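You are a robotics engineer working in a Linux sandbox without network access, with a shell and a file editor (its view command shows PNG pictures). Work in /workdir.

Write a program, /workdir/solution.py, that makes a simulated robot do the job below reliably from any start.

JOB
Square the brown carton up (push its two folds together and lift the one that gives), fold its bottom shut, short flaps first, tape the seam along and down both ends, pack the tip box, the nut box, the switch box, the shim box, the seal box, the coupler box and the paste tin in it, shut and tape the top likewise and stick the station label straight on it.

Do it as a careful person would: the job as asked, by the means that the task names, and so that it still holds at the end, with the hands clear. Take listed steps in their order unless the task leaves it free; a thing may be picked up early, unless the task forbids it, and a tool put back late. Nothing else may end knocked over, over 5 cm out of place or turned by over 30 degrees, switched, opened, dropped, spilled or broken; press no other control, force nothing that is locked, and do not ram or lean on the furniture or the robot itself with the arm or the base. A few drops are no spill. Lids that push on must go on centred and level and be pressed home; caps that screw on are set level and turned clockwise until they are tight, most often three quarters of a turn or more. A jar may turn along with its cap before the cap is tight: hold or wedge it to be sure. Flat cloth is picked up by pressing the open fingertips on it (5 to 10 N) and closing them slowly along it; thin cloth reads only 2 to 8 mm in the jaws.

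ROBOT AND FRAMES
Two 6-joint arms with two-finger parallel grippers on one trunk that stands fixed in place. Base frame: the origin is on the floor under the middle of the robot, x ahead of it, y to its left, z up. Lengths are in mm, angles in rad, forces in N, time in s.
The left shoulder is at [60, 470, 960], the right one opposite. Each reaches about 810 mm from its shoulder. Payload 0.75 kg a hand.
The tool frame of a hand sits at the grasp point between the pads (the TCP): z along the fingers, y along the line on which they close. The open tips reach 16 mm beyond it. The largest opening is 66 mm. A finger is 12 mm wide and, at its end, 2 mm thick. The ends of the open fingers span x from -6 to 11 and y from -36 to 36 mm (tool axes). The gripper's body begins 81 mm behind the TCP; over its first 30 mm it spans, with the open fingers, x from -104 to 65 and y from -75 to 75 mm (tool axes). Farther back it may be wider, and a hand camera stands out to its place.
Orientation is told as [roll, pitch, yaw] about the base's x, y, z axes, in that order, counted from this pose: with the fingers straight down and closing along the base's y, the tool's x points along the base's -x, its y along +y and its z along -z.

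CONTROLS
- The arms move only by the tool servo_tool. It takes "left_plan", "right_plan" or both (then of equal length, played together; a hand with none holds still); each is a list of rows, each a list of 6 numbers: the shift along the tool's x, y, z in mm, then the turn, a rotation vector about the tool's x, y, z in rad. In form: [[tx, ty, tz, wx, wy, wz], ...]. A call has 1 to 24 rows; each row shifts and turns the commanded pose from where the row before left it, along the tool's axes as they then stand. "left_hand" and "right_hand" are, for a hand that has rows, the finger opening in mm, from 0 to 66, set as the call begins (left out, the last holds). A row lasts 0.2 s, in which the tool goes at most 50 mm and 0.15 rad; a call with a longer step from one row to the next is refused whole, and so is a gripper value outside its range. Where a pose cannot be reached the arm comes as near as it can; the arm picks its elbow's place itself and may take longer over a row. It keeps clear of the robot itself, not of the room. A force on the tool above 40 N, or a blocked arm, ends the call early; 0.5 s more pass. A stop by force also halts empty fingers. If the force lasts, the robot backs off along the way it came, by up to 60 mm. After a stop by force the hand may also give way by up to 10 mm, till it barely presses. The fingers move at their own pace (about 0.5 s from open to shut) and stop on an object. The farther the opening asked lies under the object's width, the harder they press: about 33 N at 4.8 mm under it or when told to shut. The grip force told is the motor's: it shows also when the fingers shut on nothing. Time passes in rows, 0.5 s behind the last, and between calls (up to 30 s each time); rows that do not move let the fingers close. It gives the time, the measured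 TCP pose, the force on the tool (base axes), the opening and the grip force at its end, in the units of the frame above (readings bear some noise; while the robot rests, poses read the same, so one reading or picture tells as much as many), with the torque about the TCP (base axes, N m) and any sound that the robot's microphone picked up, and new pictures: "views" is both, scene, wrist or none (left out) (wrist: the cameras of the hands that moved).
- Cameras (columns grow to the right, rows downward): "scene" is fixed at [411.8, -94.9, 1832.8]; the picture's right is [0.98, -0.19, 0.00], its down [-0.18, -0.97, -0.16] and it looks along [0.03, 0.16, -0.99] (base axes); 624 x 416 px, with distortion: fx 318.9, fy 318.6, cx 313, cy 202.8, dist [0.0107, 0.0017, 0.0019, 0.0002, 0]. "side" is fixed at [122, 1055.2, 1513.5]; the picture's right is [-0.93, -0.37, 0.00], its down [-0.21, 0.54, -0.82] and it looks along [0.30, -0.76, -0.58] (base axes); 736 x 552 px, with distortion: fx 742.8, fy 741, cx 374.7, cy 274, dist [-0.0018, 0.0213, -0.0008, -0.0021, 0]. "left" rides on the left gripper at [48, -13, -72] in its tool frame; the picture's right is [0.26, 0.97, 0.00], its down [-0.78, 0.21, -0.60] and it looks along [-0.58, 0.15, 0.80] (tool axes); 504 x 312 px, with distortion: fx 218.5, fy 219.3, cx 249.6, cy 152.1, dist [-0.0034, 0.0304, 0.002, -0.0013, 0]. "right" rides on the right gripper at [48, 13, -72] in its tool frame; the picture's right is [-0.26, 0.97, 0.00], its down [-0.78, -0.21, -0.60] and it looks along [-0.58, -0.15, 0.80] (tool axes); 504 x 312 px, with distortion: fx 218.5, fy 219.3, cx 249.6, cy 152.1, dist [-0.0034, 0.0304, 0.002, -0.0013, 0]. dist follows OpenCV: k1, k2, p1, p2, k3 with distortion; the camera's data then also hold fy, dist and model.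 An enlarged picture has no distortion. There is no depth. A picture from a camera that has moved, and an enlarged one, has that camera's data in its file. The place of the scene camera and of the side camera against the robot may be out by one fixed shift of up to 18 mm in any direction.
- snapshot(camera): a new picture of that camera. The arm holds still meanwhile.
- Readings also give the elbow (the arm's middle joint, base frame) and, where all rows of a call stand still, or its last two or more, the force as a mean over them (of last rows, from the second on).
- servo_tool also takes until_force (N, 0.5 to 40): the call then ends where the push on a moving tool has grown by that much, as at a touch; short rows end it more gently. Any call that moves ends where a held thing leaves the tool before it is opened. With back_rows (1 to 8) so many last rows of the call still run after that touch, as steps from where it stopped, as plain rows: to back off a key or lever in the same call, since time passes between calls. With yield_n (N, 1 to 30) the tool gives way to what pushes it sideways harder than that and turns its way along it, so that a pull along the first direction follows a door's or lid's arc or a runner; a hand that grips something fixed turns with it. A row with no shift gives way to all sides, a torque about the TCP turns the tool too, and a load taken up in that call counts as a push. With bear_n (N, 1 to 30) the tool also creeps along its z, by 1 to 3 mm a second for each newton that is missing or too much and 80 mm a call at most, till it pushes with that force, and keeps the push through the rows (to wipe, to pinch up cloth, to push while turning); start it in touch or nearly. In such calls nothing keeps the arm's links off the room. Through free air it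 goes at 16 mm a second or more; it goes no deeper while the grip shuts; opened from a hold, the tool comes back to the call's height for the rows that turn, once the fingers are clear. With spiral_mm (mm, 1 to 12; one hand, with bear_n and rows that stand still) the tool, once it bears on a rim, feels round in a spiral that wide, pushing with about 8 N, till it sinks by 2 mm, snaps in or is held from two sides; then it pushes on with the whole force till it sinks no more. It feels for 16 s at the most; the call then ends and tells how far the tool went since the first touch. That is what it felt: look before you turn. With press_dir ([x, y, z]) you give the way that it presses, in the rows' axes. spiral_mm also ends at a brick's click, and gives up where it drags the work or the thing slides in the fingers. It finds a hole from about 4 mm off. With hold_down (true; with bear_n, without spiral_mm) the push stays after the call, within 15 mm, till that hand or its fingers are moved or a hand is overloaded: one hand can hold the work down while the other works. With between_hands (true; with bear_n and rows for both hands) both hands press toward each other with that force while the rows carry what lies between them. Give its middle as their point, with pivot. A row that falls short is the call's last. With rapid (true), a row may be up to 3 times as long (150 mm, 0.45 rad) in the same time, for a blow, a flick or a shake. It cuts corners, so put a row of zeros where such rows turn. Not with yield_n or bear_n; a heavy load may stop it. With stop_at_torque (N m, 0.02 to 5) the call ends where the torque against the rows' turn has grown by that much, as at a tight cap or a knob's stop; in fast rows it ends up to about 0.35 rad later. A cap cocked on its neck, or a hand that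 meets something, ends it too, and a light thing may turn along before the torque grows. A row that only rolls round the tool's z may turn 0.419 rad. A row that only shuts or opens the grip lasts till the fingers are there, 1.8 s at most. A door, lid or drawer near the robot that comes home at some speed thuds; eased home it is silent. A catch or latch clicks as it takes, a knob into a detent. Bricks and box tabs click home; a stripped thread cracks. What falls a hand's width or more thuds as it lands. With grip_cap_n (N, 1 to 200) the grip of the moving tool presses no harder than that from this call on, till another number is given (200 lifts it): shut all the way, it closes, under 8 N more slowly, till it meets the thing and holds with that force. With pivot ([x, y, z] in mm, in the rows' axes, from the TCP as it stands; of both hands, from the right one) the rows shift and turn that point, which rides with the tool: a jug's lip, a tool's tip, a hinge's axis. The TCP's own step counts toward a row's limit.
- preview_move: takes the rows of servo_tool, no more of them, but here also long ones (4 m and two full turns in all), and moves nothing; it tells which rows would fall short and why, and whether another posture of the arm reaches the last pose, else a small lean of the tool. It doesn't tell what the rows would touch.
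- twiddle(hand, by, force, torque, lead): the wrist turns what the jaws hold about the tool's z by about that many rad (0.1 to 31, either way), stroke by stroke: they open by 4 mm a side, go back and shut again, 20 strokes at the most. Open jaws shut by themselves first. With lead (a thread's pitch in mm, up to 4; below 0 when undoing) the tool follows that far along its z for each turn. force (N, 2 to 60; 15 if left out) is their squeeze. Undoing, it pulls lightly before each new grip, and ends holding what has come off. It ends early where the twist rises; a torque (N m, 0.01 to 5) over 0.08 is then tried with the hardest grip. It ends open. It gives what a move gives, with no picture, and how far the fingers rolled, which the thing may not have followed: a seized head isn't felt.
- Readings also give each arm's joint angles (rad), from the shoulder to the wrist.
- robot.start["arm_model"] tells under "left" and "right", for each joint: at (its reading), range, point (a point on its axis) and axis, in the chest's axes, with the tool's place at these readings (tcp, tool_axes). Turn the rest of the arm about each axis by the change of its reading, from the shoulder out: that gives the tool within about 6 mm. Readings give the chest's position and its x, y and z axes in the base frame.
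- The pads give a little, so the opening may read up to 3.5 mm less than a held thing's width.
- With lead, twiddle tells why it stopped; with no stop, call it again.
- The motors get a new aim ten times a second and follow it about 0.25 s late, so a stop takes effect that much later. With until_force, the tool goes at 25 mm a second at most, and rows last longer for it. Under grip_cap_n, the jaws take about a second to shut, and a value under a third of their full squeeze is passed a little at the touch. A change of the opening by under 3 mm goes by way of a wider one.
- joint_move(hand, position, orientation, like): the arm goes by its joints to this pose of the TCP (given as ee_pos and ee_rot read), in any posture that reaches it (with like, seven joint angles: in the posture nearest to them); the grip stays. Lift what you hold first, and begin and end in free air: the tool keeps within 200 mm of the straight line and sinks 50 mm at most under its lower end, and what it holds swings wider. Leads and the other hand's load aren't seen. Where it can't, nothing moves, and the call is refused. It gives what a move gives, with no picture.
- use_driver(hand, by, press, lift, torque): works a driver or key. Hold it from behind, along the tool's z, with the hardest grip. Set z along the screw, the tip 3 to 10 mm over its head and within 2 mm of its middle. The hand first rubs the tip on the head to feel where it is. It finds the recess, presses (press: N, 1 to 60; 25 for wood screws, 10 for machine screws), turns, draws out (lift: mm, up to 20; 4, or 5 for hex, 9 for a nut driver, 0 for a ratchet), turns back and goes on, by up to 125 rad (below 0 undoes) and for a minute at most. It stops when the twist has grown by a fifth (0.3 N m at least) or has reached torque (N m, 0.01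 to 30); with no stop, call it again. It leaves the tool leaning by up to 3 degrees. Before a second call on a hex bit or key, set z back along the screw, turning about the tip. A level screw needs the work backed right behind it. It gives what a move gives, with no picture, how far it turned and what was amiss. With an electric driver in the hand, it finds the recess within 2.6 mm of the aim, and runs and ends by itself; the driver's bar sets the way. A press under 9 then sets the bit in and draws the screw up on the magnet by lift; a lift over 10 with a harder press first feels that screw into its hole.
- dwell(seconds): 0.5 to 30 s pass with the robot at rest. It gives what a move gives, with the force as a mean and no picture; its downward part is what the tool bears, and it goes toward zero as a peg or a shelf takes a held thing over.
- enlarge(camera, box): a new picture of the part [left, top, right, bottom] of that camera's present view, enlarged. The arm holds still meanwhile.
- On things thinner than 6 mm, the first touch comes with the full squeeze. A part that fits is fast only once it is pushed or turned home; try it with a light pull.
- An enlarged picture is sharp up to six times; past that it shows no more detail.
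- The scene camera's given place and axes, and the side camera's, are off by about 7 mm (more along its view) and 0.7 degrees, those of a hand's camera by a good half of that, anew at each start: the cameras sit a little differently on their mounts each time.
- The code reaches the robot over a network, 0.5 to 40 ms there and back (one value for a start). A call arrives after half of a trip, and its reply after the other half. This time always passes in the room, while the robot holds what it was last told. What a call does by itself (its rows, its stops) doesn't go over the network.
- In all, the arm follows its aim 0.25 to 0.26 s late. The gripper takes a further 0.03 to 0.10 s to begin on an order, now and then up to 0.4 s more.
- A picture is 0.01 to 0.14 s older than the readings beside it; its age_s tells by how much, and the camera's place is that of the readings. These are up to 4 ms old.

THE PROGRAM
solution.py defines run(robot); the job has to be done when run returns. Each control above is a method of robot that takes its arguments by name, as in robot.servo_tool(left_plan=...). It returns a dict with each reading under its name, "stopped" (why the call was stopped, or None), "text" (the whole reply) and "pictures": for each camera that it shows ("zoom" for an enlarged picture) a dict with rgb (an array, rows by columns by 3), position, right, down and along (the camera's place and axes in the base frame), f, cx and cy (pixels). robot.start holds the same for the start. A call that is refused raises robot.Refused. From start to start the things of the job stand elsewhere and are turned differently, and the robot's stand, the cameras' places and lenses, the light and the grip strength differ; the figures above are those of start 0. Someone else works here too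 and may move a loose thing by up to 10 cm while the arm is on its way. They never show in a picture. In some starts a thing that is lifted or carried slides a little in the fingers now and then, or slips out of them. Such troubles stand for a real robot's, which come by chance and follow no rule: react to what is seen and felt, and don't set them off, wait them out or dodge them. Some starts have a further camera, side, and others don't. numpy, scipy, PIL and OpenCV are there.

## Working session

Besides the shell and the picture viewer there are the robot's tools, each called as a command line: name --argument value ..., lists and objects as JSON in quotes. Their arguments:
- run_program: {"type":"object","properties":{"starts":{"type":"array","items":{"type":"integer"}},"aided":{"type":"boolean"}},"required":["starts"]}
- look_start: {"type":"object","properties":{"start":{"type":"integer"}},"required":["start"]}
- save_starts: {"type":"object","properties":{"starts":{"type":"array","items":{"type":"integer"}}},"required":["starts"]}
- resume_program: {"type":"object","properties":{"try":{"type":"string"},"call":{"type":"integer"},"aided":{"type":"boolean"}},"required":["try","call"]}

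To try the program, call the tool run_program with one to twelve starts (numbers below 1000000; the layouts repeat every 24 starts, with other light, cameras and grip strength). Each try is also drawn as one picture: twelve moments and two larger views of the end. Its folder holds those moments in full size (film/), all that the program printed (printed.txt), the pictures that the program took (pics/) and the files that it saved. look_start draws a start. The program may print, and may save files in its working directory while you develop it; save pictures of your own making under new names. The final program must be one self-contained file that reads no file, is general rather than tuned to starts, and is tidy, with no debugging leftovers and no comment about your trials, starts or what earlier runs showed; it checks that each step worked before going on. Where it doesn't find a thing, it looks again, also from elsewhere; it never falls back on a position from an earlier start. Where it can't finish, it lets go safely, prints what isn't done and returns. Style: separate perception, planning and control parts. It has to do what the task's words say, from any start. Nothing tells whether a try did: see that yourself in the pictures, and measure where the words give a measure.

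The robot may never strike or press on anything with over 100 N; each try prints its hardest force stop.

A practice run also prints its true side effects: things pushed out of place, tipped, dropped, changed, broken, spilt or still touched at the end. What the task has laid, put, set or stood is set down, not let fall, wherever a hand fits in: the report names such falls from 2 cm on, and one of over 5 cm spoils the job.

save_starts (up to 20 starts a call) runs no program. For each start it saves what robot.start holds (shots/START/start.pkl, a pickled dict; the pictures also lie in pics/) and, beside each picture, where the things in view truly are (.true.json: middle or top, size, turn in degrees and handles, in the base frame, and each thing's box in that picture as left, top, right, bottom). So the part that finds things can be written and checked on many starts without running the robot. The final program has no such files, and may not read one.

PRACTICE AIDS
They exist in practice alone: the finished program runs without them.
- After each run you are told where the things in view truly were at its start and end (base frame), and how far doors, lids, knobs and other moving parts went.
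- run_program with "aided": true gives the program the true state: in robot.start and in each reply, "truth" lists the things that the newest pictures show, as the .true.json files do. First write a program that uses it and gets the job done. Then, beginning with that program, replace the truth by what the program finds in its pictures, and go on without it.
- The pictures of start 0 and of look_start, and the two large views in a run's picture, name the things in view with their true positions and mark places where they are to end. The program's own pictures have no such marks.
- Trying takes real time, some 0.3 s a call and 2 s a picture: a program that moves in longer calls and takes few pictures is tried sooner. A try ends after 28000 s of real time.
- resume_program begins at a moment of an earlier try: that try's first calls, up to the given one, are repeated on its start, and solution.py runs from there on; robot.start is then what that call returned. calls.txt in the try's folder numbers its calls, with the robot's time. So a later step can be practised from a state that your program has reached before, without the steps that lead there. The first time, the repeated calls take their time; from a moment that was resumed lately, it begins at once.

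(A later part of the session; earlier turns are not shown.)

run_program --starts '[72,73,74,75,76,77,78,79,28,81,82,83]' --aided true

```text
start 72: the program ran to its end; ended at 1051 s after 650 calls; force stops 0; side effects: none; picture: runs/067_start72/film.png
truly, at the start (base frame, mm): brown carton middle [417.0, 128.0, 742.0], turned -85.0 degrees; tip box middle [384.0, 328.0, 756.0], turned -64.0 degrees; brown carton inside top [372.0, 125.0, 828.0], turned -85.0 degrees; nut box middle [384.0, 428.0, 758.0], turned -70.0 degrees; switch box middle [450.0, 334.0, 754.0], turned -89.0 degrees; shim box middle [479.0, 428.0, 751.0], turned -85.0 degrees; seal box middle [545.0, 310.0, 755.0], turned -95.0 degrees; coupler box middle [551.0, 404.0, 755.0], turned -109.0 degrees; paste tin middle [641.0, 255.0, 757.0], turned -64.0 degrees; station label middle [633.0, -436.0, 815.0], turned -86.0 degrees; brown carton back bottom flap middle [337.0, -49.0, 752.0], turned to 0.0 degrees (shut 90.0, open 0.0); brown carton front bottom flap middle [323.0, 120.0, 742.0], turned to 0.0 degrees (shut 90.0, open 0.0); brown carton left bottom flap middle [324.0, 156.0, 749.0], turned to 0.0 degrees (shut 90.0, open 0.0); brown carton back wall middle [431.0, -41.0, 752.0], turned to 178.0 degrees (shut 90.0, open 0.0); brown carton left wall middle [414.0, 163.0, 749.0], turned to 2.0 degrees (shut 90.0, open 0.0); brown carton back top flap middle [524.0, -33.0, 752.0], turned to 0.0 degrees (shut 90.0, open 0.0)
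truly, at the end (base frame, mm): brown carton middle [495.0, 6.0, 792.0], turned -36.0 degrees; tip box middle [410.0, 15.0, 763.0], turned 144.0 degrees; brown carton inside top [444.0, -64.0, 748.0], turned -36.0 degrees; nut box middle [373.0, -30.0, 765.0], turned 143.0 degrees; switch box middle [413.0, -106.0, 759.0], turned 144.0 degrees; shim box middle [479.0, -22.0, 754.0], turned 141.0 degrees; seal box middle [481.0, -150.0, 762.0], turned -27.0 degrees; coupler box middle [444.0, -64.0, 760.0], turned -37.0 degrees; paste tin middle [515.0, -86.0, 764.0], turned -39.0 degrees; station label middle [417.0, -105.0, 845.0], turned -127.0 degrees
truly, parts that move: brown carton back bottom flap turns from 90 (shut) to 0 (open) degrees: 0 at the start, 0 to 90.3 on the way, 90 at the end; brown carton front bottom flap turns from 90 (shut) to 0 (open) degrees: 0 at the start, 0 to 90.3 on the way, 90 at the end; brown carton left bottom flap turns from 90 (shut) to 0 (open) degrees: 0 at the start, 0 to 125 on the way, 89.7 at the end; brown carton back wall turns from 90 (shut) to 0 (open) degrees: 178 at the start, 45 to 178 on the way, 90.3 at the end; brown carton left wall turns from 90 (shut) to 0 (open) degrees: 2 at the start, 2 to 135 on the way, 89.7 at the end; brown carton back top flap turns from 90 (shut) to 0 (open) degrees: 0 at the start, 0 to 90.3 on the way, 90.1 at the end; brown carton left top flap turns from 90 (shut) to 0 (open) degrees: 0 at the start, 0 to 126.5 on the way, 90 at the end; brown carton front top flap turns from 90 (shut) to 0 (open) degrees: 0 at the start, -0.8 to 90.3 on the way, 90.2 at the end
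OK t=1050 real=2037

start 73: the program ran to its end; ended at 1059 s after 664 calls; force stops 0; side effects: none; picture: runs/067_start73/film.png
truly, at the start (base frame, mm): brown carton middle [452.0, 100.0, 742.0], turned -91.0 degrees; tip box middle [288.0, 334.0, 756.0], turned -100.0 degrees; brown carton inside top [407.0, 100.0, 828.0], turned -91.0 degrees; nut box middle [280.0, 429.0, 758.0], turned -86.0 degrees; switch box middle [383.0, 351.0, 754.0], turned -70.0 degrees; shim box middle [388.0, 442.0, 751.0], turned -87.0 degrees; seal box middle [487.0, 292.0, 755.0], turned -53.0 degrees; coupler box middle [464.0, 432.0, 755.0], turned -69.0 degrees; paste tin middle [564.0, 382.0, 757.0], turned -63.0 degrees; station label middle [332.0, -459.0, 815.0], turned -126.0 degrees; brown carton back bottom flap middle [356.0, -69.0, 752.0], turned to 0.0 degrees (shut 90.0, open 0.0); brown carton right bottom flap middle [359.0, -104.0, 745.0], turned to -0.0 degrees (shut 90.0, open 0.0); brown carton front bottom flap middle [358.0, 101.0, 742.0], turned to 0.0 degrees (shut 90.0, open 0.0); brown carton left bottom flap middle [362.0, 136.0, 749.0], turned to 0.0 degrees (shut 90.0, open 0.0); brown carton back wall middle [450.0, -70.0, 752.0], turned to 178.0 degrees (shut 90.0, open 0.0); brown carton right wall middle [449.0, -106.0, 745.0], turned to 2.0 degrees (shut 90.0, open 0.0)
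truly, at the end (base frame, mm): brown carton middle [446.0, 17.0, 792.0], turned -38.0 degrees; tip box middle [361.0, 31.0, 763.0], turned -37.0 degrees; brown carton inside top [393.0, -52.0, 748.0], turned -38.0 degrees; nut box middle [324.0, -19.0, 765.0], turned 143.0 degrees; switch box middle [364.0, -96.0, 761.0], turned 148.0 degrees; shim box middle [433.0, -10.0, 754.0], turned 142.0 degrees; seal box middle [426.0, -140.0, 762.0], turned -31.0 degrees; coupler box middle [395.0, -51.0, 760.0], turned 143.0 degrees; paste tin middle [465.0, -81.0, 764.0], turned -11.0 degrees; station label middle [369.0, -88.0, 845.0], turned 53.0 degrees; label feeder middle [353.0, -474.0, 777.0], turned -126.0 degrees; red tape gun middle [425.0, -288.0, 769.0], turned -9.0 degrees
truly, parts that move: brown carton back bottom flap turns from 90 (shut) to 0 (open) degrees: 0 at the start, -0.2 to 90.3 on the way, 90 at the end; brown carton right bottom flap turns from 90 (shut) to 0 (open) degrees: -0 at the start, -0 to 124.7 on the way, 89.7 at the end; brown carton front bottom flap turns from 90 (shut) to 0 (open) degrees: 0 at the start, -0.4 to 90.3 on the way, 90 at the end; brown carton left bottom flap turns from 90 (shut) to 0 (open) degrees: 0 at the start, 0 to 126.7 on the way, 89.7 at the end; brown carton back wall turns from 90 (shut) to 0 (open) degrees: 178 at the start, 45 to 178 on the way, 91.9 at the end; brown carton right wall turns from 90 (shut) to 0 (open) degrees: 2 at the start, 2 to 135 on the way, 88.1 at the end; brown carton left wall turns from 90 (shut) to 0 (open) degrees: 2 at the start, 2 to 135 on the way, 88.1 at the end; brown carton left top flap turns from 90 (shut) to 0 (open) degrees: 0 at the start, 0 to 126 on the way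, 90 at the end
While fetching the tape gun: a move ended early (stopped in row 7 (right hand): the held thing left the tool; the commanded pose is now the measured one)
OK t=1059 real=1995

start 74: the program ran to its end; ended at 1149 s after 716 calls; force stops 0; side effects: none; picture: runs/067_start74/film.png
truly, at the start (base frame, mm): brown carton middle [379.0, 104.0, 742.0], turned -77.0 degrees; tip box middle [273.0, 320.0, 756.0], turned -83.0 degrees; brown carton inside top [336.0, 94.0, 828.0], turned -77.0 degrees; nut box middle [281.0, 404.0, 758.0], turned -92.0 degrees; switch box middle [383.0, 299.0, 754.0], turned -83.0 degrees; shim box middle [359.0, 402.0, 751.0], turned -85.0 degrees; seal box middle [475.0, 344.0, 755.0], turned -87.0 degrees; coupler box middle [474.0, 448.0, 755.0], turned -100.0 degrees; paste tin middle [554.0, 298.0, 757.0], turned -118.0 degrees; station label middle [495.0, -450.0, 815.0], turned -77.0 degrees; brown carton front bottom flap middle [288.0, 83.0, 742.0], turned to 0.0 degrees (shut 90.0, open 0.0); brown carton back bottom flap middle [325.0, -83.0, 752.0], turned to 0.0 degrees (shut 90.0, open 0.0); brown carton left bottom flap middle [284.0, 118.0, 749.0], turned to 0.0 degrees (shut 90.0, open 0.0); brown carton back wall middle [416.0, -62.0, 752.0], turned to 178.0 degrees (shut 90.0, open 0.0); brown carton left wall middle [372.0, 138.0, 749.0], turned to 2.0 degrees (shut 90.0, open 0.0); brown carton front top flap middle [471.0, 124.0, 742.0], turned to 0.0 degrees (shut 90.0, open 0.0)
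truly, at the end (base frame, mm): brown carton middle [439.0, 37.0, 792.0], turned -30.0 degrees; tip box middle [350.0, 39.0, 763.0], turned 149.0 degrees; brown carton inside top [395.0, -38.0, 748.0], turned -30.0 degrees; nut box middle [319.0, -13.0, 765.0], turned 150.0 degrees; switch box middle [367.0, -84.0, 759.0], turned 153.0 degrees; shim box middle [426.0, 13.0, 754.0], turned 149.0 degrees; seal box middle [437.0, -115.0, 762.0], turned -28.0 degrees; coupler box middle [396.0, -36.0, 760.0], turned -30.0 degrees; paste tin middle [470.0, -52.0, 764.0], turned -57.0 degrees; station label middle [379.0, -78.0, 845.0], turned -121.0 degrees; label feeder middle [521.0, -444.0, 777.0], turned -77.0 degrees
truly, parts that move: brown carton front bottom flap turns from 90 (shut) to 0 (open) degrees: 0 at the start, 0 to 90.3 on the way, 90 at the end; brown carton back bottom flap turns from 90 (shut) to 0 (open) degrees: 0 at the start, -0.3 to 90.3 on the way, 90 at the end; brown carton left bottom flap turns from 90 (shut) to 0 (open) degrees: 0 at the start, 0 to 127.5 on the way, 89.7 at the end; brown carton back wall turns from 90 (shut) to 0 (open) degrees: 178 at the start, 45 to 178 on the way, 90.6 at the end; brown carton left wall turns from 90 (shut) to 0 (open) degrees: 2 at the start, 2 to 135 on the way, 89.4 at the end; brown carton front top flap turns from 90 (shut) to 0 (open) degrees: 0 at the start, 0 to 90.3 on the way, 90.2 at the end; brown carton left top flap turns from 90 (shut) to 0 (open) degrees: 0 at the start, 0 to 128.8 on the way, 90 at the end; brown carton back top flap turns from 90 (shut) to 0 (open) degrees: 0 at the start, 0 to 90.3 on the way, 90.1 at the end
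While packing the coupler box: a move ended early (stopped (left hand): the held thing left the tool; the commanded pose is now the measured one)
While packing the coupler box: there is no room round the coupler box
While packing the coupler box: the coupler box was out of sight
OK t=1149 real=2189

start 75: the program ran to its end; ended at 1040 s after 649 calls; force stops 0; side effects: none; picture: runs/067_start75/film.png
truly, at the start (base frame, mm): brown carton middle [423.0, 117.0, 742.0], turned -82.0 degrees; tip box middle [386.0, 308.0, 756.0], turned -97.0 degrees; brown carton inside top [379.0, 111.0, 828.0], turned -82.0 degrees; nut box middle [398.0, 410.0, 758.0], turned -94.0 degrees; switch box middle [475.0, 322.0, 754.0], turned -90.0 degrees; shim box middle [487.0, 418.0, 751.0], turned -65.0 degrees; seal box middle [560.0, 327.0, 755.0], turned -112.0 degrees; coupler box middle [583.0, 424.0, 755.0], turned -78.0 degrees; paste tin middle [654.0, 222.0, 757.0], turned -94.0 degrees; station label middle [403.0, -458.0, 815.0], turned -101.0 degrees; brown carton back bottom flap middle [353.0, -64.0, 752.0], turned to 0.0 degrees (shut 90.0, open 0.0); brown carton front bottom flap middle [330.0, 105.0, 742.0], turned to 0.0 degrees (shut 90.0, open 0.0); brown carton right bottom flap middle [361.0, -98.0, 745.0], turned to -0.0 degrees (shut 90.0, open 0.0); brown carton left bottom flap middle [329.0, 140.0, 749.0], turned to 0.0 degrees (shut 90.0, open 0.0); brown carton back wall middle [446.0, -51.0, 752.0], turned to 178.0 degrees (shut 90.0, open 0.0); brown carton right wall middle [450.0, -86.0, 745.0], turned to 2.0 degrees (shut 90.0, open 0.0)
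truly, at the end (base frame, mm): brown carton middle [485.0, -2.0, 792.0], turned -34.0 degrees; tip box middle [399.0, 9.0, 763.0], turned 147.0 degrees; brown carton inside top [436.0, -74.0, 748.0], turned -34.0 degrees; nut box middle [365.0, -45.0, 765.0], turned -34.0 degrees; switch box middle [415.0, -122.0, 759.0], turned 147.0 degrees; shim box middle [471.0, -32.0, 754.0], turned 145.0 degrees; seal box middle [476.0, -160.0, 762.0], turned -30.0 degrees; coupler box middle [438.0, -75.0, 760.0], turned 145.0 degrees; paste tin middle [511.0, -97.0, 764.0], turned -98.0 degrees; station label middle [412.0, -109.0, 845.0], turned 56.0 degrees; label feeder middle [429.0, -463.0, 777.0], turned -101.0 degrees
truly, parts that move: brown carton back bottom flap turns from 90 (shut) to 0 (open) degrees: 0 at the start, 0 to 90.3 on the way, 90 at the end; brown carton front bottom flap turns from 90 (shut) to 0 (open) degrees: 0 at the start, 0 to 90.3 on the way, 90 at the end; brown carton right bottom flap turns from 90 (shut) to 0 (open) degrees: -0 at the start, -0 to 122 on the way, 89.7 at the end; brown carton left bottom flap turns from 90 (shut) to 0 (open) degrees: 0 at the start, 0 to 122.5 on the way, 89.7 at the end; brown carton back wall turns from 90 (shut) to 0 (open) degrees: 178 at the start, 45 to 178 on the way, 91.5 at the end; brown carton right wall turns from 90 (shut) to 0 (open) degrees: 2 at the start, 2 to 135 on the way, 88.5 at the end; brown carton left wall turns from 90 (shut) to 0 (open) degrees: 2 at the start, 2 to 135 on the way, 88.5 at the end; brown carton left top flap turns from 90 (shut) to 0 (open) degrees: 0 at the start, 0 to 123.7 on the way, 90 at the end
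OK t=1040 real=1961

start 76: the program ran to its end; ended at 1049 s after 648 calls; force stops 0; side effects: none; picture: runs/067_start76/film.png
truly, at the start (base frame, mm): brown carton middle [437.0, 98.0, 742.0], turned -87.0 degrees; tip box middle [391.0, 321.0, 756.0], turned -92.0 degrees; brown carton inside top [392.0, 96.0, 828.0], turned -87.0 degrees; nut box middle [405.0, 417.0, 758.0], turned -105.0 degrees; switch box middle [465.0, 307.0, 754.0], turned -100.0 degrees; shim box middle [476.0, 424.0, 751.0], turned -87.0 degrees; seal box middle [558.0, 285.0, 755.0], turned -78.0 degrees; coupler box middle [555.0, 400.0, 755.0], turned -61.0 degrees; paste tin middle [650.0, 223.0, 757.0], turned -118.0 degrees; station label middle [416.0, -462.0, 815.0], turned -77.0 degrees; brown carton back bottom flap middle [353.0, -77.0, 752.0], turned to 0.0 degrees (shut 90.0, open 0.0); brown carton front bottom flap middle [343.0, 93.0, 742.0], turned to 0.0 degrees (shut 90.0, open 0.0); brown carton left bottom flap middle [345.0, 128.0, 749.0], turned to 0.0 degrees (shut 90.0, open 0.0); brown carton back wall middle [446.0, -71.0, 752.0], turned to 178.0 degrees (shut 90.0, open 0.0); brown carton left wall middle [435.0, 133.0, 749.0], turned to 2.0 degrees (shut 90.0, open 0.0); brown carton back top flap middle [540.0, -66.0, 752.0], turned to 0.0 degrees (shut 90.0, open 0.0)
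truly, at the end (base frame, mm): brown carton middle [494.0, 17.0, 792.0], turned -34.0 degrees; tip box middle [411.0, 23.0, 763.0], turned 146.0 degrees; nut box middle [374.0, -26.0, 765.0], turned -34.0 degrees; switch box middle [416.0, -101.0, 759.0], turned -32.0 degrees; shim box middle [483.0, -10.0, 754.0], turned 145.0 degrees; seal box middle [484.0, -139.0, 762.0], turned -24.0 degrees; coupler box middle [448.0, -54.0, 760.0], turned 145.0 degrees; paste tin middle [518.0, -77.0, 764.0], turned -121.0 degrees; station label middle [427.0, -97.0, 845.0], turned -124.0 degrees; label feeder middle [442.0, -456.0, 777.0], turned -77.0 degrees
truly, parts that move: brown carton back bottom flap turns from 90 (shut) to 0 (open) degrees: 0 at the start, 0 to 90.3 on the way, 90 at the end; brown carton front bottom flap turns from 90 (shut) to 0 (open) degrees: 0 at the start, -0.1 to 90.3 on the way, 90 at the end; brown carton left bottom flap turns from 90 (shut) to 0 (open) degrees: 0 at the start, 0 to 124.2 on the way, 89.7 at the end; brown carton back wall turns from 90 (shut) to 0 (open) degrees: 178 at the start, 45 to 178 on the way, 90.8 at the end; brown carton left wall turns from 90 (shut) to 0 (open) degrees: 2 at the start, 2 to 135 on the way, 89.2 at the end; brown carton back top flap turns from 90 (shut) to 0 (open) degrees: 0 at the start, 0 to 90.3 on the way, 90.1 at the end; brown carton left top flap turns from 90 (shut) to 0 (open) degrees: 0 at the start, 0 to 125.2 on the way, 90 at the end; brown carton front top flap turns from 90 (shut) to 0 (open) degrees: 0 at the start, 0 to 90.3 on the way, 90.2 at the end
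OK t=1049 real=1974

start 77: the program ran to its end; ended at 1045 s after 653 calls; force stops 0; side effects: none; picture: runs/067_start77/film.png
truly, at the start (base frame, mm): brown carton middle [354.0, 113.0, 742.0], turned -69.0 degrees; tip box middle [288.0, 299.0, 756.0], turned -112.0 degrees; brown carton inside top [312.0, 97.0, 828.0], turned -69.0 degrees; nut box middle [286.0, 423.0, 758.0], turned -112.0 degrees; switch box middle [375.0, 305.0, 754.0], turned -68.0 degrees; shim box middle [398.0, 400.0, 751.0], turned -88.0 degrees; seal box middle [469.0, 326.0, 755.0], turned -81.0 degrees; coupler box middle [494.0, 426.0, 755.0], turned -119.0 degrees; paste tin middle [551.0, 310.0, 757.0], turned -92.0 degrees; station label middle [328.0, -451.0, 815.0], turned -120.0 degrees; brown carton front bottom flap middle [266.0, 79.0, 742.0], turned to 0.0 degrees (shut 90.0, open 0.0); brown carton left bottom flap middle [257.0, 113.0, 749.0], turned to 0.0 degrees (shut 90.0, open 0.0); brown carton back bottom flap middle [327.0, -80.0, 752.0], turned to 0.0 degrees (shut 90.0, open 0.0); brown carton left wall middle [341.0, 145.0, 749.0], turned to 2.0 degrees (shut 90.0, open 0.0); brown carton back wall middle [414.0, -46.0, 752.0], turned to 178.0 degrees (shut 90.0, open 0.0); brown carton front top flap middle [441.0, 146.0, 742.0], turned to 0.0 degrees (shut 90.0, open 0.0)
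truly, at the end (base frame, mm): brown carton middle [437.0, 29.0, 792.0], turned -34.0 degrees; tip box middle [352.0, 43.0, 763.0], turned -33.0 degrees; brown carton inside top [389.0, -43.0, 748.0], turned -34.0 degrees; nut box middle [318.0, -11.0, 765.0], turned -34.0 degrees; switch box middle [358.0, -86.0, 759.0], turned 146.0 degrees; shim box middle [427.0, 4.0, 754.0], turned 144.0 degrees; seal box middle [429.0, -122.0, 762.0], turned -34.0 degrees; coupler box middle [390.0, -42.0, 758.0], turned -34.0 degrees; paste tin middle [460.0, -64.0, 764.0], turned -4.0 degrees; station label middle [358.0, -74.0, 845.0], turned 56.0 degrees; label feeder middle [350.0, -464.0, 777.0], turned -120.0 degrees
truly, parts that move: brown carton front bottom flap turns from 90 (shut) to 0 (open) degrees: 0 at the start, 0 to 90.3 on the way, 90 at the end; brown carton left bottom flap turns from 90 (shut) to 0 (open) degrees: 0 at the start, 0 to 121.4 on the way, 89.7 at the end; brown carton back bottom flap turns from 90 (shut) to 0 (open) degrees: 0 at the start, 0 to 90.3 on the way, 90 at the end; brown carton left wall turns from 90 (shut) to 0 (open) degrees: 2 at the start, 2 to 135 on the way, 90.2 at the end; brown carton back wall turns from 90 (shut) to 0 (open) degrees: 178 at the start, 45 to 178 on the way, 89.8 at the end; brown carton front top flap turns from 90 (shut) to 0 (open) degrees: 0 at the start, 0 to 90.3 on the way, 90.2 at the end; brown carton left top flap turns from 90 (shut) to 0 (open) degrees: 0 at the start, 0 to 124.3 on the way, 90 at the end; brown carton back top flap turns from 90 (shut) to 0 (open) degrees: 0 at the start, 0 to 90.3 on the way, 90.1 at the end
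OK t=1045 real=2023

start 78: the program ran to its end; ended at 1038 s after 652 calls; force stops 0; side effects: none; picture: runs/067_start78/film.png
truly, at the start (base frame, mm): brown carton middle [416.0, 124.0, 742.0], turned -96.0 degrees; tip box middle [300.0, 326.0, 756.0], turned -60.0 degrees; brown carton inside top [372.0, 129.0, 828.0], turned -96.0 degrees; nut box middle [308.0, 440.0, 758.0], turned -101.0 degrees; switch box middle [378.0, 305.0, 754.0], turned -92.0 degrees; shim box middle [381.0, 391.0, 751.0], turned -81.0 degrees; seal box middle [456.0, 305.0, 755.0], turned -77.0 degrees; coupler box middle [453.0, 412.0, 755.0], turned -76.0 degrees; paste tin middle [540.0, 364.0, 757.0], turned -106.0 degrees; station label middle [334.0, -469.0, 815.0], turned -114.0 degrees; brown carton back bottom flap middle [305.0, -35.0, 752.0], turned to 0.0 degrees (shut 90.0, open 0.0); brown carton back wall middle [398.0, -45.0, 752.0], turned to 178.0 degrees (shut 90.0, open 0.0); brown carton front bottom flap middle [323.0, 134.0, 742.0], turned to 0.0 degrees (shut 90.0, open 0.0); brown carton left bottom flap middle [331.0, 169.0, 749.0], turned to 0.0 degrees (shut 90.0, open 0.0); brown carton left wall middle [420.0, 159.0, 749.0], turned to 2.0 degrees (shut 90.0, open 0.0); brown carton back top flap middle [491.0, -55.0, 752.0], turned to 0.0 degrees (shut 90.0, open 0.0)
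truly, at the end (base frame, mm): brown carton middle [445.0, 19.0, 792.0], turned -35.0 degrees; tip box middle [361.0, 29.0, 763.0], turned 145.0 degrees; brown carton inside top [396.0, -52.0, 748.0], turned -35.0 degrees; nut box middle [324.0, -23.0, 765.0], turned -34.0 degrees; switch box middle [366.0, -99.0, 761.0], turned -34.0 degrees; shim box middle [432.0, -8.0, 754.0], turned 144.0 degrees; seal box middle [432.0, -137.0, 762.0], turned -34.0 degrees; coupler box middle [397.0, -52.0, 758.0], turned 145.0 degrees; paste tin middle [470.0, -78.0, 764.0], turned -20.0 degrees; station label middle [362.0, -82.0, 845.0], turned 56.0 degrees; label feeder middle [358.0, -480.0, 777.0], turned -114.0 degrees; red tape gun middle [421.0, -278.0, 769.0], turned 5.0 degrees
truly, parts that move: brown carton back bottom flap turns from 90 (shut) to 0 (open) degrees: 0 at the start, 0 to 90.3 on the way, 90 at the end; brown carton back wall turns from 90 (shut) to 0 (open) degrees: 178 at the start, 45 to 178 on the way, 90.9 at the end; brown carton front bottom flap turns from 90 (shut) to 0 (open) degrees: 0 at the start, 0 to 90.3 on the way, 90 at the end; brown carton left bottom flap turns from 90 (shut) to 0 (open) degrees: 0 at the start, 0 to 127.3 on the way, 89.7 at the end; brown carton left wall turns from 90 (shut) to 0 (open) degrees: 2 at the start, 2 to 135 on the way, 89.1 at the end; brown carton back top flap turns from 90 (shut) to 0 (open) degrees: 0 at the start, 0 to 90.3 on the way, 90.1 at the end; brown carton left top flap turns from 90 (shut) to 0 (open) degrees: 0 at the start, 0 to 127.4 on the way, 90 at the end; brown carton front top flap turns from 90 (shut) to 0 (open) degrees: 0 at the start, 0 to 90.3 on the way, 90.2 at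 the end
While packing the tip box: the right arm has no free way
While packing the tip box: the right arm has no free way
OK t=1038 real=1968

start 79: the program ran to its end; ended at 1038 s after 647 calls; force stops 0; side effects: none; picture: runs/067_start79/film.png
truly, at the start (base frame, mm): brown carton middle [343.0, 112.0, 742.0], turned -76.0 degrees; tip box middle [295.0, 316.0, 756.0], turned -87.0 degrees; brown carton inside top [299.0, 101.0, 828.0], turned -76.0 degrees; nut box middle [309.0, 432.0, 758.0], turned -92.0 degrees; switch box middle [391.0, 309.0, 754.0], turned -102.0 degrees; shim box middle [377.0, 441.0, 751.0], turned -86.0 degrees; seal box middle [482.0, 294.0, 755.0], turned -95.0 degrees; coupler box middle [467.0, 407.0, 755.0], turned -86.0 degrees; paste tin middle [565.0, 326.0, 757.0], turned -58.0 degrees; station label middle [365.0, -486.0, 815.0], turned -106.0 degrees; brown carton back bottom flap middle [292.0, -76.0, 752.0], turned to 0.0 degrees (shut 90.0, open 0.0); brown carton back wall middle [383.0, -53.0, 752.0], turned to 178.0 degrees (shut 90.0, open 0.0); brown carton front bottom flap middle [252.0, 89.0, 742.0], turned to 0.0 degrees (shut 90.0, open 0.0); brown carton left bottom flap middle [247.0, 124.0, 749.0], turned to 0.0 degrees (shut 90.0, open 0.0); brown carton left wall middle [334.0, 146.0, 749.0], turned to 2.0 degrees (shut 90.0, open 0.0); brown carton back top flap middle [474.0, -31.0, 752.0], turned to 0.0 degrees (shut 90.0, open 0.0)
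truly, at the end (base frame, mm): brown carton middle [445.0, 17.0, 792.0], turned -32.0 degrees; tip box middle [357.0, 27.0, 763.0], turned 149.0 degrees; brown carton inside top [399.0, -56.0, 748.0], turned -32.0 degrees; nut box middle [325.0, -28.0, 765.0], turned -31.0 degrees; switch box middle [371.0, -102.0, 759.0], turned -28.0 degrees; shim box middle [432.0, -9.0, 754.0], turned 141.0 degrees; seal box middle [444.0, -140.0, 762.0], turned -23.0 degrees; coupler box middle [399.0, -55.0, 758.0], turned 148.0 degrees; paste tin middle [476.0, -76.0, 764.0], turned 1.0 degrees; station label middle [372.0, -89.0, 845.0], turned 59.0 degrees; label feeder middle [390.0, -494.0, 777.0], turned -106.0 degrees; red tape gun middle [456.0, -319.0, 769.0], turned 2.0 degrees
truly, parts that move: brown carton back bottom flap turns from 90 (shut) to 0 (open) degrees: 0 at the start, -0.3 to 90.3 on the way, 90 at the end; brown carton back wall turns from 90 (shut) to 0 (open) degrees: 178 at the start, 45 to 178 on the way, 89.2 at the end; brown carton front bottom flap turns from 90 (shut) to 0 (open) degrees: 0 at the start, -0.3 to 90.3 on the way, 90 at the end; brown carton left bottom flap turns from 90 (shut) to 0 (open) degrees: 0 at the start, 0 to 120.7 on the way, 89.7 at the end; brown carton left wall turns from 90 (shut) to 0 (open) degrees: 2 at the start, 2 to 135 on the way, 90.8 at the end; brown carton back top flap turns from 90 (shut) to 0 (open) degrees: 0 at the start, -0.8 to 90.3 on the way, 90.1 at the end; brown carton left top flap turns from 90 (shut) to 0 (open) degrees: 0 at the start, 0 to 123.3 on the way, 90 at the end; brown carton front top flap turns from 90 (shut) to 0 (open) degrees: 0 at the start, 0 to 90.3 on the way,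 90.2 at the end
OK t=1038 real=1977

start 28: the program ran to its end; ended at 1012 s after 640 calls; force stops 0; side effects: none; picture: runs/067_start28/film.png
truly, at the start (base frame, mm): brown carton middle [437.0, 98.0, 742.0], turned -87.0 degrees; tip box middle [391.0, 321.0, 756.0], turned -92.0 degrees; brown carton inside top [392.0, 96.0, 828.0], turned -87.0 degrees; nut box middle [405.0, 417.0, 758.0], turned -105.0 degrees; switch box middle [465.0, 307.0, 754.0], turned -100.0 degrees; shim box middle [476.0, 424.0, 751.0], turned -87.0 degrees; seal box middle [558.0, 285.0, 755.0], turned -78.0 degrees; coupler box middle [555.0, 400.0, 755.0], turned -61.0 degrees; paste tin middle [650.0, 223.0, 757.0], turned -118.0 degrees; station label middle [416.0, -462.0, 815.0], turned -77.0 degrees; brown carton back bottom flap middle [353.0, -77.0, 752.0], turned to 0.0 degrees (shut 90.0, open 0.0); brown carton right bottom flap middle [359.0, -112.0, 745.0], turned to -0.0 degrees (shut 90.0, open 0.0); brown carton left wall middle [435.0, 133.0, 749.0], turned to 2.0 degrees (shut 90.0, open 0.0); brown carton left bottom flap middle [345.0, 128.0, 749.0], turned to 0.0 degrees (shut 90.0, open 0.0); brown carton front bottom flap middle [343.0, 93.0, 742.0], turned to 0.0 degrees (shut 90.0, open 0.0); brown carton back wall middle [446.0, -71.0, 752.0], turned to 178.0 degrees (shut 90.0, open 0.0)
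truly, at the end (base frame, mm): brown carton middle [493.0, 19.0, 792.0], turned -34.0 degrees; tip box middle [408.0, 30.0, 763.0], turned 147.0 degrees; brown carton inside top [445.0, -53.0, 748.0], turned -34.0 degrees; nut box middle [372.0, -21.0, 765.0], turned -34.0 degrees; switch box middle [417.0, -97.0, 759.0], turned -30.0 degrees; shim box middle [483.0, -5.0, 754.0], turned 144.0 degrees; seal box middle [482.0, -135.0, 762.0], turned -26.0 degrees; coupler box middle [447.0, -48.0, 760.0], turned 147.0 degrees; paste tin middle [518.0, -71.0, 764.0], turned -116.0 degrees; station label middle [425.0, -92.0, 845.0], turned -124.0 degrees; label feeder middle [442.0, -456.0, 777.0], turned -77.0 degrees
truly, parts that move: brown carton back bottom flap turns from 90 (shut) to 0 (open) degrees: 0 at the start, -0.1 to 90.3 on the way, 90 at the end; brown carton right bottom flap turns from 90 (shut) to 0 (open) degrees: -0 at the start, -0 to 122.4 on the way, 89.7 at the end; brown carton left wall turns from 90 (shut) to 0 (open) degrees: 2 at the start, 2 to 135 on the way, 88.9 at the end; brown carton left bottom flap turns from 90 (shut) to 0 (open) degrees: 0 at the start, 0 to 125 on the way, 89.7 at the end; brown carton front bottom flap turns from 90 (shut) to 0 (open) degrees: 0 at the start, -0.2 to 90.3 on the way, 90 at the end; brown carton back wall turns from 90 (shut) to 0 (open) degrees: 178 at the start, 45 to 178 on the way, 91.1 at the end; brown carton right wall turns from 90 (shut) to 0 (open) degrees: 2 at the start, 2 to 135 on the way, 88.9 at the end; brown carton left top flap turns from 90 (shut) to 0 (open) degrees: 0 at the start, 0 to 126.9 on the way, 90 at the end
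OK t=1012 real=1980

start 81: the program ran to its end; ended at 1068 s after 662 calls; force stops 0; side effects: none; picture: runs/067_start81/film.png
truly, at the start (base frame, mm): brown carton middle [396.0, 128.0, 742.0], turned -86.0 degrees; tip box middle [299.0, 306.0, 756.0], turned -80.0 degrees; brown carton inside top [352.0, 125.0, 828.0], turned -86.0 degrees; nut box middle [284.0, 444.0, 758.0], turned -80.0 degrees; switch box middle [378.0, 305.0, 754.0], turned -92.0 degrees; shim box middle [373.0, 393.0, 751.0], turned -73.0 degrees; seal box middle [481.0, 328.0, 755.0], turned -109.0 degrees; coupler box middle [501.0, 416.0, 755.0], turned -107.0 degrees; paste tin middle [563.0, 332.0, 757.0], turned -91.0 degrees; station label middle [398.0, -496.0, 815.0], turned -76.0 degrees; brown carton back bottom flap middle [314.0, -48.0, 752.0], turned to 0.0 degrees (shut 90.0, open 0.0); brown carton back wall middle [408.0, -41.0, 752.0], turned to 178.0 degrees (shut 90.0, open 0.0); brown carton front bottom flap middle [303.0, 122.0, 742.0], turned to 0.0 degrees (shut 90.0, open 0.0); brown carton left bottom flap middle [304.0, 157.0, 749.0], turned to 0.0 degrees (shut 90.0, open 0.0); brown carton left wall middle [394.0, 163.0, 749.0], turned to 2.0 degrees (shut 90.0, open 0.0); brown carton back top flap middle [502.0, -35.0, 752.0], turned to 0.0 degrees (shut 90.0, open 0.0)
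truly, at the end (base frame, mm): brown carton middle [451.0, 38.0, 792.0], turned -33.0 degrees; tip box middle [365.0, 44.0, 763.0], turned 149.0 degrees; brown carton inside top [404.0, -35.0, 748.0], turned -33.0 degrees; nut box middle [329.0, -5.0, 765.0], turned 147.0 degrees; switch box middle [371.0, -79.0, 759.0], turned -33.0 degrees; shim box middle [441.0, 12.0, 754.0], turned 146.0 degrees; seal box middle [445.0, -113.0, 762.0], turned -30.0 degrees; coupler box middle [403.0, -32.0, 760.0], turned -32.0 degrees; paste tin middle [476.0, -58.0, 764.0], turned -34.0 degrees; station label middle [377.0, -67.0, 845.0], turned -123.0 degrees; label feeder middle [423.0, -490.0, 777.0], turned -76.0 degrees
truly, parts that move: brown carton back bottom flap turns from 90 (shut) to 0 (open) degrees: 0 at the start, 0 to 90.3 on the way, 90 at the end; brown carton back wall turns from 90 (shut) to 0 (open) degrees: 178 at the start, 45 to 178 on the way, 88.9 at the end; brown carton front bottom flap turns from 90 (shut) to 0 (open) degrees: 0 at the start, 0 to 90.3 on the way, 90 at the end; brown carton left bottom flap turns from 90 (shut) to 0 (open) degrees: 0 at the start, 0 to 127.2 on the way, 89.7 at the end; brown carton left wall turns from 90 (shut) to 0 (open) degrees: 2 at the start, 2 to 135 on the way, 91.1 at the end; brown carton back top flap turns from 90 (shut) to 0 (open) degrees: 0 at the start, 0 to 90.3 on the way, 90.1 at the end; brown carton left top flap turns from 90 (shut) to 0 (open) degrees: 0 at the start, 0 to 127.7 on the way, 90 at the end; brown carton front top flap turns from 90 (shut) to 0 (open) degrees: 0 at the start, 0 to 90.3 on the way, 90.2 at the end
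While fetching the tape gun: a move ended early (stopped in row 7 (right hand): the held thing left the tool; the commanded pose is now the measured one)
OK t=1068 real=2006

start 82: the program ran to its end; ended at 1078 s after 673 calls; force stops 0; side effects: none; picture: runs/067_start82/film.png
truly, at the start (base frame, mm): brown carton middle [407.0, 118.0, 742.0], turned -98.0 degrees; tip box middle [308.0, 338.0, 756.0], turned -92.0 degrees; brown carton inside top [363.0, 124.0, 828.0], turned -98.0 degrees; nut box middle [302.0, 427.0, 758.0], turned -98.0 degrees; switch box middle [394.0, 311.0, 754.0], turned -86.0 degrees; shim box middle [378.0, 424.0, 751.0], turned -83.0 degrees; seal box middle [458.0, 305.0, 755.0], turned -88.0 degrees; coupler box middle [482.0, 445.0, 755.0], turned -105.0 degrees; paste tin middle [525.0, 332.0, 757.0], turned -84.0 degrees; station label middle [328.0, -471.0, 815.0], turned -122.0 degrees; brown carton back bottom flap middle [290.0, -37.0, 752.0], turned to 0.0 degrees (shut 90.0, open 0.0); brown carton right bottom flap middle [290.0, -73.0, 745.0], turned to -0.0 degrees (shut 90.0, open 0.0); brown carton back wall middle [383.0, -50.0, 752.0], turned to 178.0 degrees (shut 90.0, open 0.0); brown carton left bottom flap middle [322.0, 165.0, 749.0], turned to 0.0 degrees (shut 90.0, open 0.0); brown carton right wall middle [379.0, -85.0, 745.0], turned to 2.0 degrees (shut 90.0, open 0.0); brown carton left wall middle [412.0, 153.0, 749.0], turned to 2.0 degrees (shut 90.0, open 0.0)
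truly, at the end (base frame, mm): brown carton middle [447.0, 25.0, 792.0], turned -34.0 degrees; tip box middle [360.0, 36.0, 763.0], turned 145.0 degrees; brown carton inside top [399.0, -47.0, 748.0], turned -34.0 degrees; nut box middle [328.0, -19.0, 765.0], turned -33.0 degrees; switch box middle [371.0, -91.0, 759.0], turned -29.0 degrees; shim box middle [436.0, 2.0, 754.0], turned 145.0 degrees; seal box middle [442.0, -130.0, 762.0], turned -28.0 degrees; coupler box middle [401.0, -43.0, 760.0], turned -33.0 degrees; paste tin middle [476.0, -66.0, 764.0], turned 3.0 degrees; station label middle [368.0, -75.0, 845.0], turned 56.0 degrees; label feeder middle [350.0, -484.0, 777.0], turned -122.0 degrees; red tape gun middle [425.0, -317.0, 769.0], turned -2.0 degrees
truly, parts that move: brown carton back bottom flap turns from 90 (shut) to 0 (open) degrees: 0 at the start, 0 to 90.3 on the way, 90 at the end; brown carton right bottom flap turns from 90 (shut) to 0 (open) degrees: -0 at the start, -0 to 125.4 on the way, 89.7 at the end; brown carton back wall turns from 90 (shut) to 0 (open) degrees: 178 at the start, 45 to 178 on the way, 91.8 at the end; brown carton left bottom flap turns from 90 (shut) to 0 (open) degrees: 0 at the start, 0 to 122.3 on the way, 89.7 at the end; brown carton right wall turns from 90 (shut) to 0 (open) degrees: 2 at the start, 2 to 135 on the way, 88.2 at the end; brown carton left wall turns from 90 (shut) to 0 (open) degrees: 2 at the start, 2 to 135 on the way, 88.2 at the end; brown carton back top flap turns from 90 (shut) to 0 (open) degrees: 0 at the start, 0 to 90.3 on the way, 90.1 at the end; brown carton right top flap turns from 90 (shut) to 0 (open) degrees: -0 at the start, -0 to 125.5 on the way, 90 at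 the end
OK t=1078 real=2012

start 83: the program ran to its end; ended at 1039 s after 651 calls; force stops 0; side effects: none; picture: runs/067_start83/film.png
truly, at the start (base frame, mm): brown carton middle [446.0, 122.0, 742.0], turned -78.0 degrees; tip box middle [372.0, 305.0, 756.0], turned -83.0 degrees; brown carton inside top [402.0, 113.0, 828.0], turned -78.0 degrees; nut box middle [379.0, 447.0, 758.0], turned -86.0 degrees; switch box middle [501.0, 313.0, 754.0], turned -90.0 degrees; shim box middle [448.0, 405.0, 751.0], turned -98.0 degrees; seal box middle [577.0, 336.0, 755.0], turned -81.0 degrees; coupler box middle [614.0, 422.0, 755.0], turned -87.0 degrees; paste tin middle [660.0, 265.0, 757.0], turned -76.0 degrees; station label middle [421.0, -459.0, 815.0], turned -103.0 degrees; brown carton back bottom flap middle [388.0, -64.0, 752.0], turned to 0.0 degrees (shut 90.0, open 0.0); brown carton front bottom flap middle [354.0, 103.0, 742.0], turned to 0.0 degrees (shut 90.0, open 0.0); brown carton left bottom flap middle [351.0, 138.0, 749.0], turned to 0.0 degrees (shut 90.0, open 0.0); brown carton back wall middle [480.0, -45.0, 752.0], turned to 178.0 degrees (shut 90.0, open 0.0); brown carton left wall middle [439.0, 156.0, 749.0], turned to 2.0 degrees (shut 90.0, open 0.0); brown carton left top flap middle [527.0, 174.0, 749.0], turned to 0.0 degrees (shut 90.0, open 0.0)
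truly, at the end (base frame, mm): brown carton middle [479.0, 9.0, 792.0], turned -30.0 degrees; tip box middle [395.0, 15.0, 763.0], turned 151.0 degrees; brown carton inside top [436.0, -66.0, 748.0], turned -30.0 degrees; nut box middle [362.0, -41.0, 765.0], turned 151.0 degrees; switch box middle [411.0, -114.0, 759.0], turned 155.0 degrees; shim box middle [469.0, -14.0, 754.0], turned -32.0 degrees; seal box middle [480.0, -147.0, 762.0], turned -25.0 degrees; coupler box middle [439.0, -63.0, 760.0], turned -29.0 degrees; paste tin middle [514.0, -81.0, 764.0], turned -75.0 degrees; station label middle [424.0, -109.0, 845.0], turned -120.0 degrees; label feeder middle [446.0, -465.0, 777.0], turned -103.0 degrees
truly, parts that move: brown carton back bottom flap turns from 90 (shut) to 0 (open) degrees: 0 at the start, 0 to 90.3 on the way, 90 at the end; brown carton front bottom flap turns from 90 (shut) to 0 (open) degrees: 0 at the start, 0 to 90.3 on the way, 90 at the end; brown carton left bottom flap turns from 90 (shut) to 0 (open) degrees: 0 at the start, 0 to 122.9 on the way, 89.7 at the end; brown carton back wall turns from 90 (shut) to 0 (open) degrees: 178 at the start, 45 to 178 on the way, 91.8 at the end; brown carton left wall turns from 90 (shut) to 0 (open) degrees: 2 at the start, 2 to 135 on the way, 88.2 at the end; brown carton left top flap turns from 90 (shut) to 0 (open) degrees: 0 at the start, 0 to 125.2 on the way, 90 at the end; brown carton right bottom flap turns from 90 (shut) to 0 (open) degrees: -0 at the start, -0 to 122.9 on the way, 89.7 at the end; brown carton front top flap turns from 90 (shut) to 0 (open) degrees: 0 at the start, 0 to 90.3 on the way, 90.2 at the end
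OK t=1039 real=1996
```

```bash
cd /workdir && ./helper 067; ./rips 067; ./ends 067; grep -n "no free way" -B8 -A8 runs/067_start78/dev.txt | head -80
```

```text
067_start73 tape 6-6 14mm d84
067_start74 coupler 16-16 6mm d59; coupler 16-16 23mm d33
067_start77 switch 0-0 31mm d108
067_start81 tape 6-6 6mm d89
067_start82 seal 15-15 23mm d32
28 13 z-43 z-30 z-16 -113 -62 5 5 62 110 110 z-12 z-35 z-45 | y -4 2 pitch 32.0 32.3
28 13 z-45 z-33 z-16 -108 -65 8 8 66 110 110 z-13 z-34 z-45 | y -2 4 pitch 31.7 31.6
72 13 z-53 z-39 z-19 -110 -62 9 9 65 65 111 z-12 z-28 z-48 | y -1 7 pitch 30.8 31.2
72 13 z-44 z-37 z-18 -109 -62 11 11 65 65 111 z-13 z-32 z-45 | y -3 5 pitch 37.3 36.2
73 13 z-44 z-35 z-16 -112 -63 5 64 64 113 113 z-12 z-33 z-45 | y -1 3 pitch 37.2 37.0
73 14 z-43 z-33 z-20 z-17 -110 -65 8 8 63 110 110 z-14 z-31 z-48 | y -2 2 pitch 37.0 36.2
74 13 z-48 z-31 z-15 -110 -68 3 60 60 110 110 z-14 z-32 z-45 | y -4 3 pitch 32.0 31.6
74 13 z-45 z-33 z-17 -112 -62 6 6 63 111 111 z-13 z-31 z-43 | y -5 2 pitch 38.0 37.0
75 13 z-41 z-29 z-13 -107 -67 5 5 65 111 111 z-13 z-30 z-48 | y -3 3 pitch 32.0 31.8
75 13 z-44 z-30 z-14 -107 -64 7 7 66 66 112 z-15 z-34 z-45 | y -3 3 pitch 31.8 31.6
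76 13 z-48 z-32 z-17 -114 -68 -0 61 61 105 105 z-14 z-32 z-46 | y -4 1 pitch 31.8 31.9
76 14 z-50 z-36 z-18 z-24 -112 -66 4 4 65 111 111 z-14 z-35 z-45 | y -2 2 pitch 32.2 32.0
77 13 z-45 z-30 z-19 -107 -64 6 6 63 109 109 z-12 z-32 z-45 | y -3 2 pitch 34.7 33.8
77 13 z-43 z-34 z-18 -108 -66 7 7 65 65 110 z-12 z-31 z-46 | y -2 5 pitch 37.6 36.5
78 13 z-44 z-32 z-14 -109 -66 5 5 62 109 109 z-11 z-32 z-46 | y 0 2 pitch 37.6 36.5
78 13 z-48 z-36 z-19 -111 -64 8 8 65 111 111 z-14 z-31 z-45 | y -1 4 pitch 37.6 35.9
79 13 z-48 z-37 z-20 -110 -65 6 6 62 112 112 z-12 z-31 z-45 | y -3 2 pitch 31.1 30.7
79 13 z-49 z-37 z-18 -109 -59 10 10 66 66 111 z-15 z-32 z-46 | y 0 6 pitch 31.0 31.2
81 14 z-42 z-33 z-19 z-14 -110 -66 4 4 63 63 107 z-11 z-30 z-45 | y -3 4 pitch 37.7 35.6
81 13 z-44 z-32 z-18 -115 -69 6 6 64 64 109 z-10 z-31 z-47 | y 0 3 pitch 36.6 36.1
82 13 z-49 z-36 z-17 -108 -62 7 7 67 112 112 z-11 z-31 z-51 | y -3 2 pitch 31.4 30.6
82 13 z-50 z-38 z-18 -110 -63 10 10 66 111 111 z-15 z-30 z-44 | y -2 5 pitch 31.9 30.9
83 14 z-52 z-34 z-15 -109 -64 6 6 65 65 114 114 z-15 z-31 z-45 | y -5 2 pitch 31.4 31.3
83 14 z-49 z-38 z-20 z-24 -110 -62 8 8 63 111 111 z-13 z-31 z-48 | y 1 9 pitch 30.6 30.5
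247-[288 467s]   mv l [366. 142. 876.] give [ 1.  2. -1.] F [-6.  4.  4.] g56 r [ 393. -111.  875.] give [ 2. -2. -1.] F [-6. -6.  3.] g56 C [378.  21.  97.  91.  -0.  nan  90.  90.  90.]
248-[289 468s]   mv l [366. 141. 875.] give [ 1.  2. -1.] F [-4.  6.  4.] g56 r [ 394. -111.  876.] give [ 2. -1. -1.] F [-3. -7.  2.] g56 C [379.  21.  97.  91.   0.  nan  90.  90.  90.]
249-[290 473s]   mv l [379. 165. 847.] give [-1. -1. -1.] F [-6.  6.  5.] g56 r [397. -84. 846.] give [-1. -1. -2.] F [ 2. -5.  2.] g56 C [388.  44.  94.  91.  89.  nan  90.  90.  90.]
250-[291 478s]   mv l [397. 192. 793.] give [ 1. -0.  0.] F [-8.  8.  8.] g56 r [403. -59. 795.] give [-2.  1.  3.] F [ -7. -11.  10.] g56 C [394.  69.  92.  89.   0.  nan  -0.  nan  nan]
251-[292 480s]   mv l [397. 192. 792.] give [ 2. -0. -1.] F [-1.  2.  3.] g56 r [404. -59. 794.] give [-0.  1.  2.] F [-5. -4.  4.] g56 C [394.  69.  92.  89.   0.  nan  -0.  nan  nan]
252-[293 481s]   mv l [395. 217. 812.] give [ 1. -0. -1.] F [ 8. -2. -5.] g56 r [405. -85. 811.] give [ 0. -0. -1.] F [ 5.  3. -8.] g56 C [394.  69.  92.  89.   0.  nan  -0.  nan  nan]
253-[294 481s] see carton True 0.98 138 [396.8  64.5  91.3  89.    0.    0.    0.    0.    0. ] ERR [ 2.7 -4.5 -0.6 -0.1 -0.1  nan  0.   nan  0. ]
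254-[295 484s] STEP 11 packing the tip box
255:[295] PRINT While packing the tip box: the right arm has no free way
256-[296 484s]   mv l [395. 217. 813.] give [ 0. -0.  0.] F [ 7. -2. -6.] g56 C [394.  69.  92.  89.   0.  nan  -0.  nan  -0.]
257-[297 486s]   mv l [423. 263. 841.] give [2. 0. 1.] F [-1. -1. -5.] g56 C [394.  69.  92.  89.   0.  nan  -0.  nan  -0.]
258-[298 487s]   mv r [404. -85. 813.] give [-1. -0.  1.] F [ 3.  1. -4.] g56 C [394.  69.  92.  89.   0.  nan  -0.  nan  -0.]
259-[299 487s] see carton True 0.98 138 [396.8  64.4  91.2  89.    0.    0.    0.    0.    0. ] ERR [ 2.7 -4.6 -0.6 -0.1 -0.1  nan  0.   nan  0. ]
260:[299] PRINT While packing the tip box: the right arm has no free way
261-[300 489s]   mv l [424. 263. 842.] give [2. 0. 2.] F [-1. -1. -5.] g56 C [394.  69.  92.  89.   0.  nan  -0.  nan  -0.]
262-[301 490s]   mv r [404. -85. 813.] give [-1. -0.  1.] F [ 3.  1. -5.] g56 C [394.  69.  92.  89.   0.  nan  -0.  nan  -0.]
263-[302 490s] see carton True 0.98 138 [396.8  64.4  91.2  89.    0.    0.    0.    0.    0. ] ERR [ 2.7 -4.6 -0.6 -0.1 -0.1  nan  0.   nan  0. ]
264-[306 499s] plan left 0.97 ('pick_good', {'spin': 0}, array([ 0.4, -0.1,  2.5,  0.3,  0.5,  2.2])) 0.0s slack 0.56 q3@2/8 step 0.21 room (29, 1, 'sph13@[339. 346. 789.]')
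265-[306 499s] plan left 0.97 ('pick_good', {'spin': 0}, array([ 0.4, -0.1,  2.5,  0.3,  0.5,  2.2])) 0.0s slack 0.56 q3@2/8 step 0.21 room (29, 1, 'sph13@[339. 346. 789.]')
266-[307 500s]   mv l [424. 263. 844.] give [3. 1. 3.] F [-1. -0. -4.] g60 C [394.  69.  92.  89.   0.   1.  -0.   1.  nan]
267-[311 505s] see tip box True 1.00 36 [305.1 324.7 -59.9] ERR [ 5.1 -1.3  0.1]
268-[312 507s]   mv l [306. 325. 754.] give [ 1. -0.  0.] F [-2.  0.  3.] g60 C [394.  69.  92.  89.  -0.  nan  -0.   1.  nan]
```

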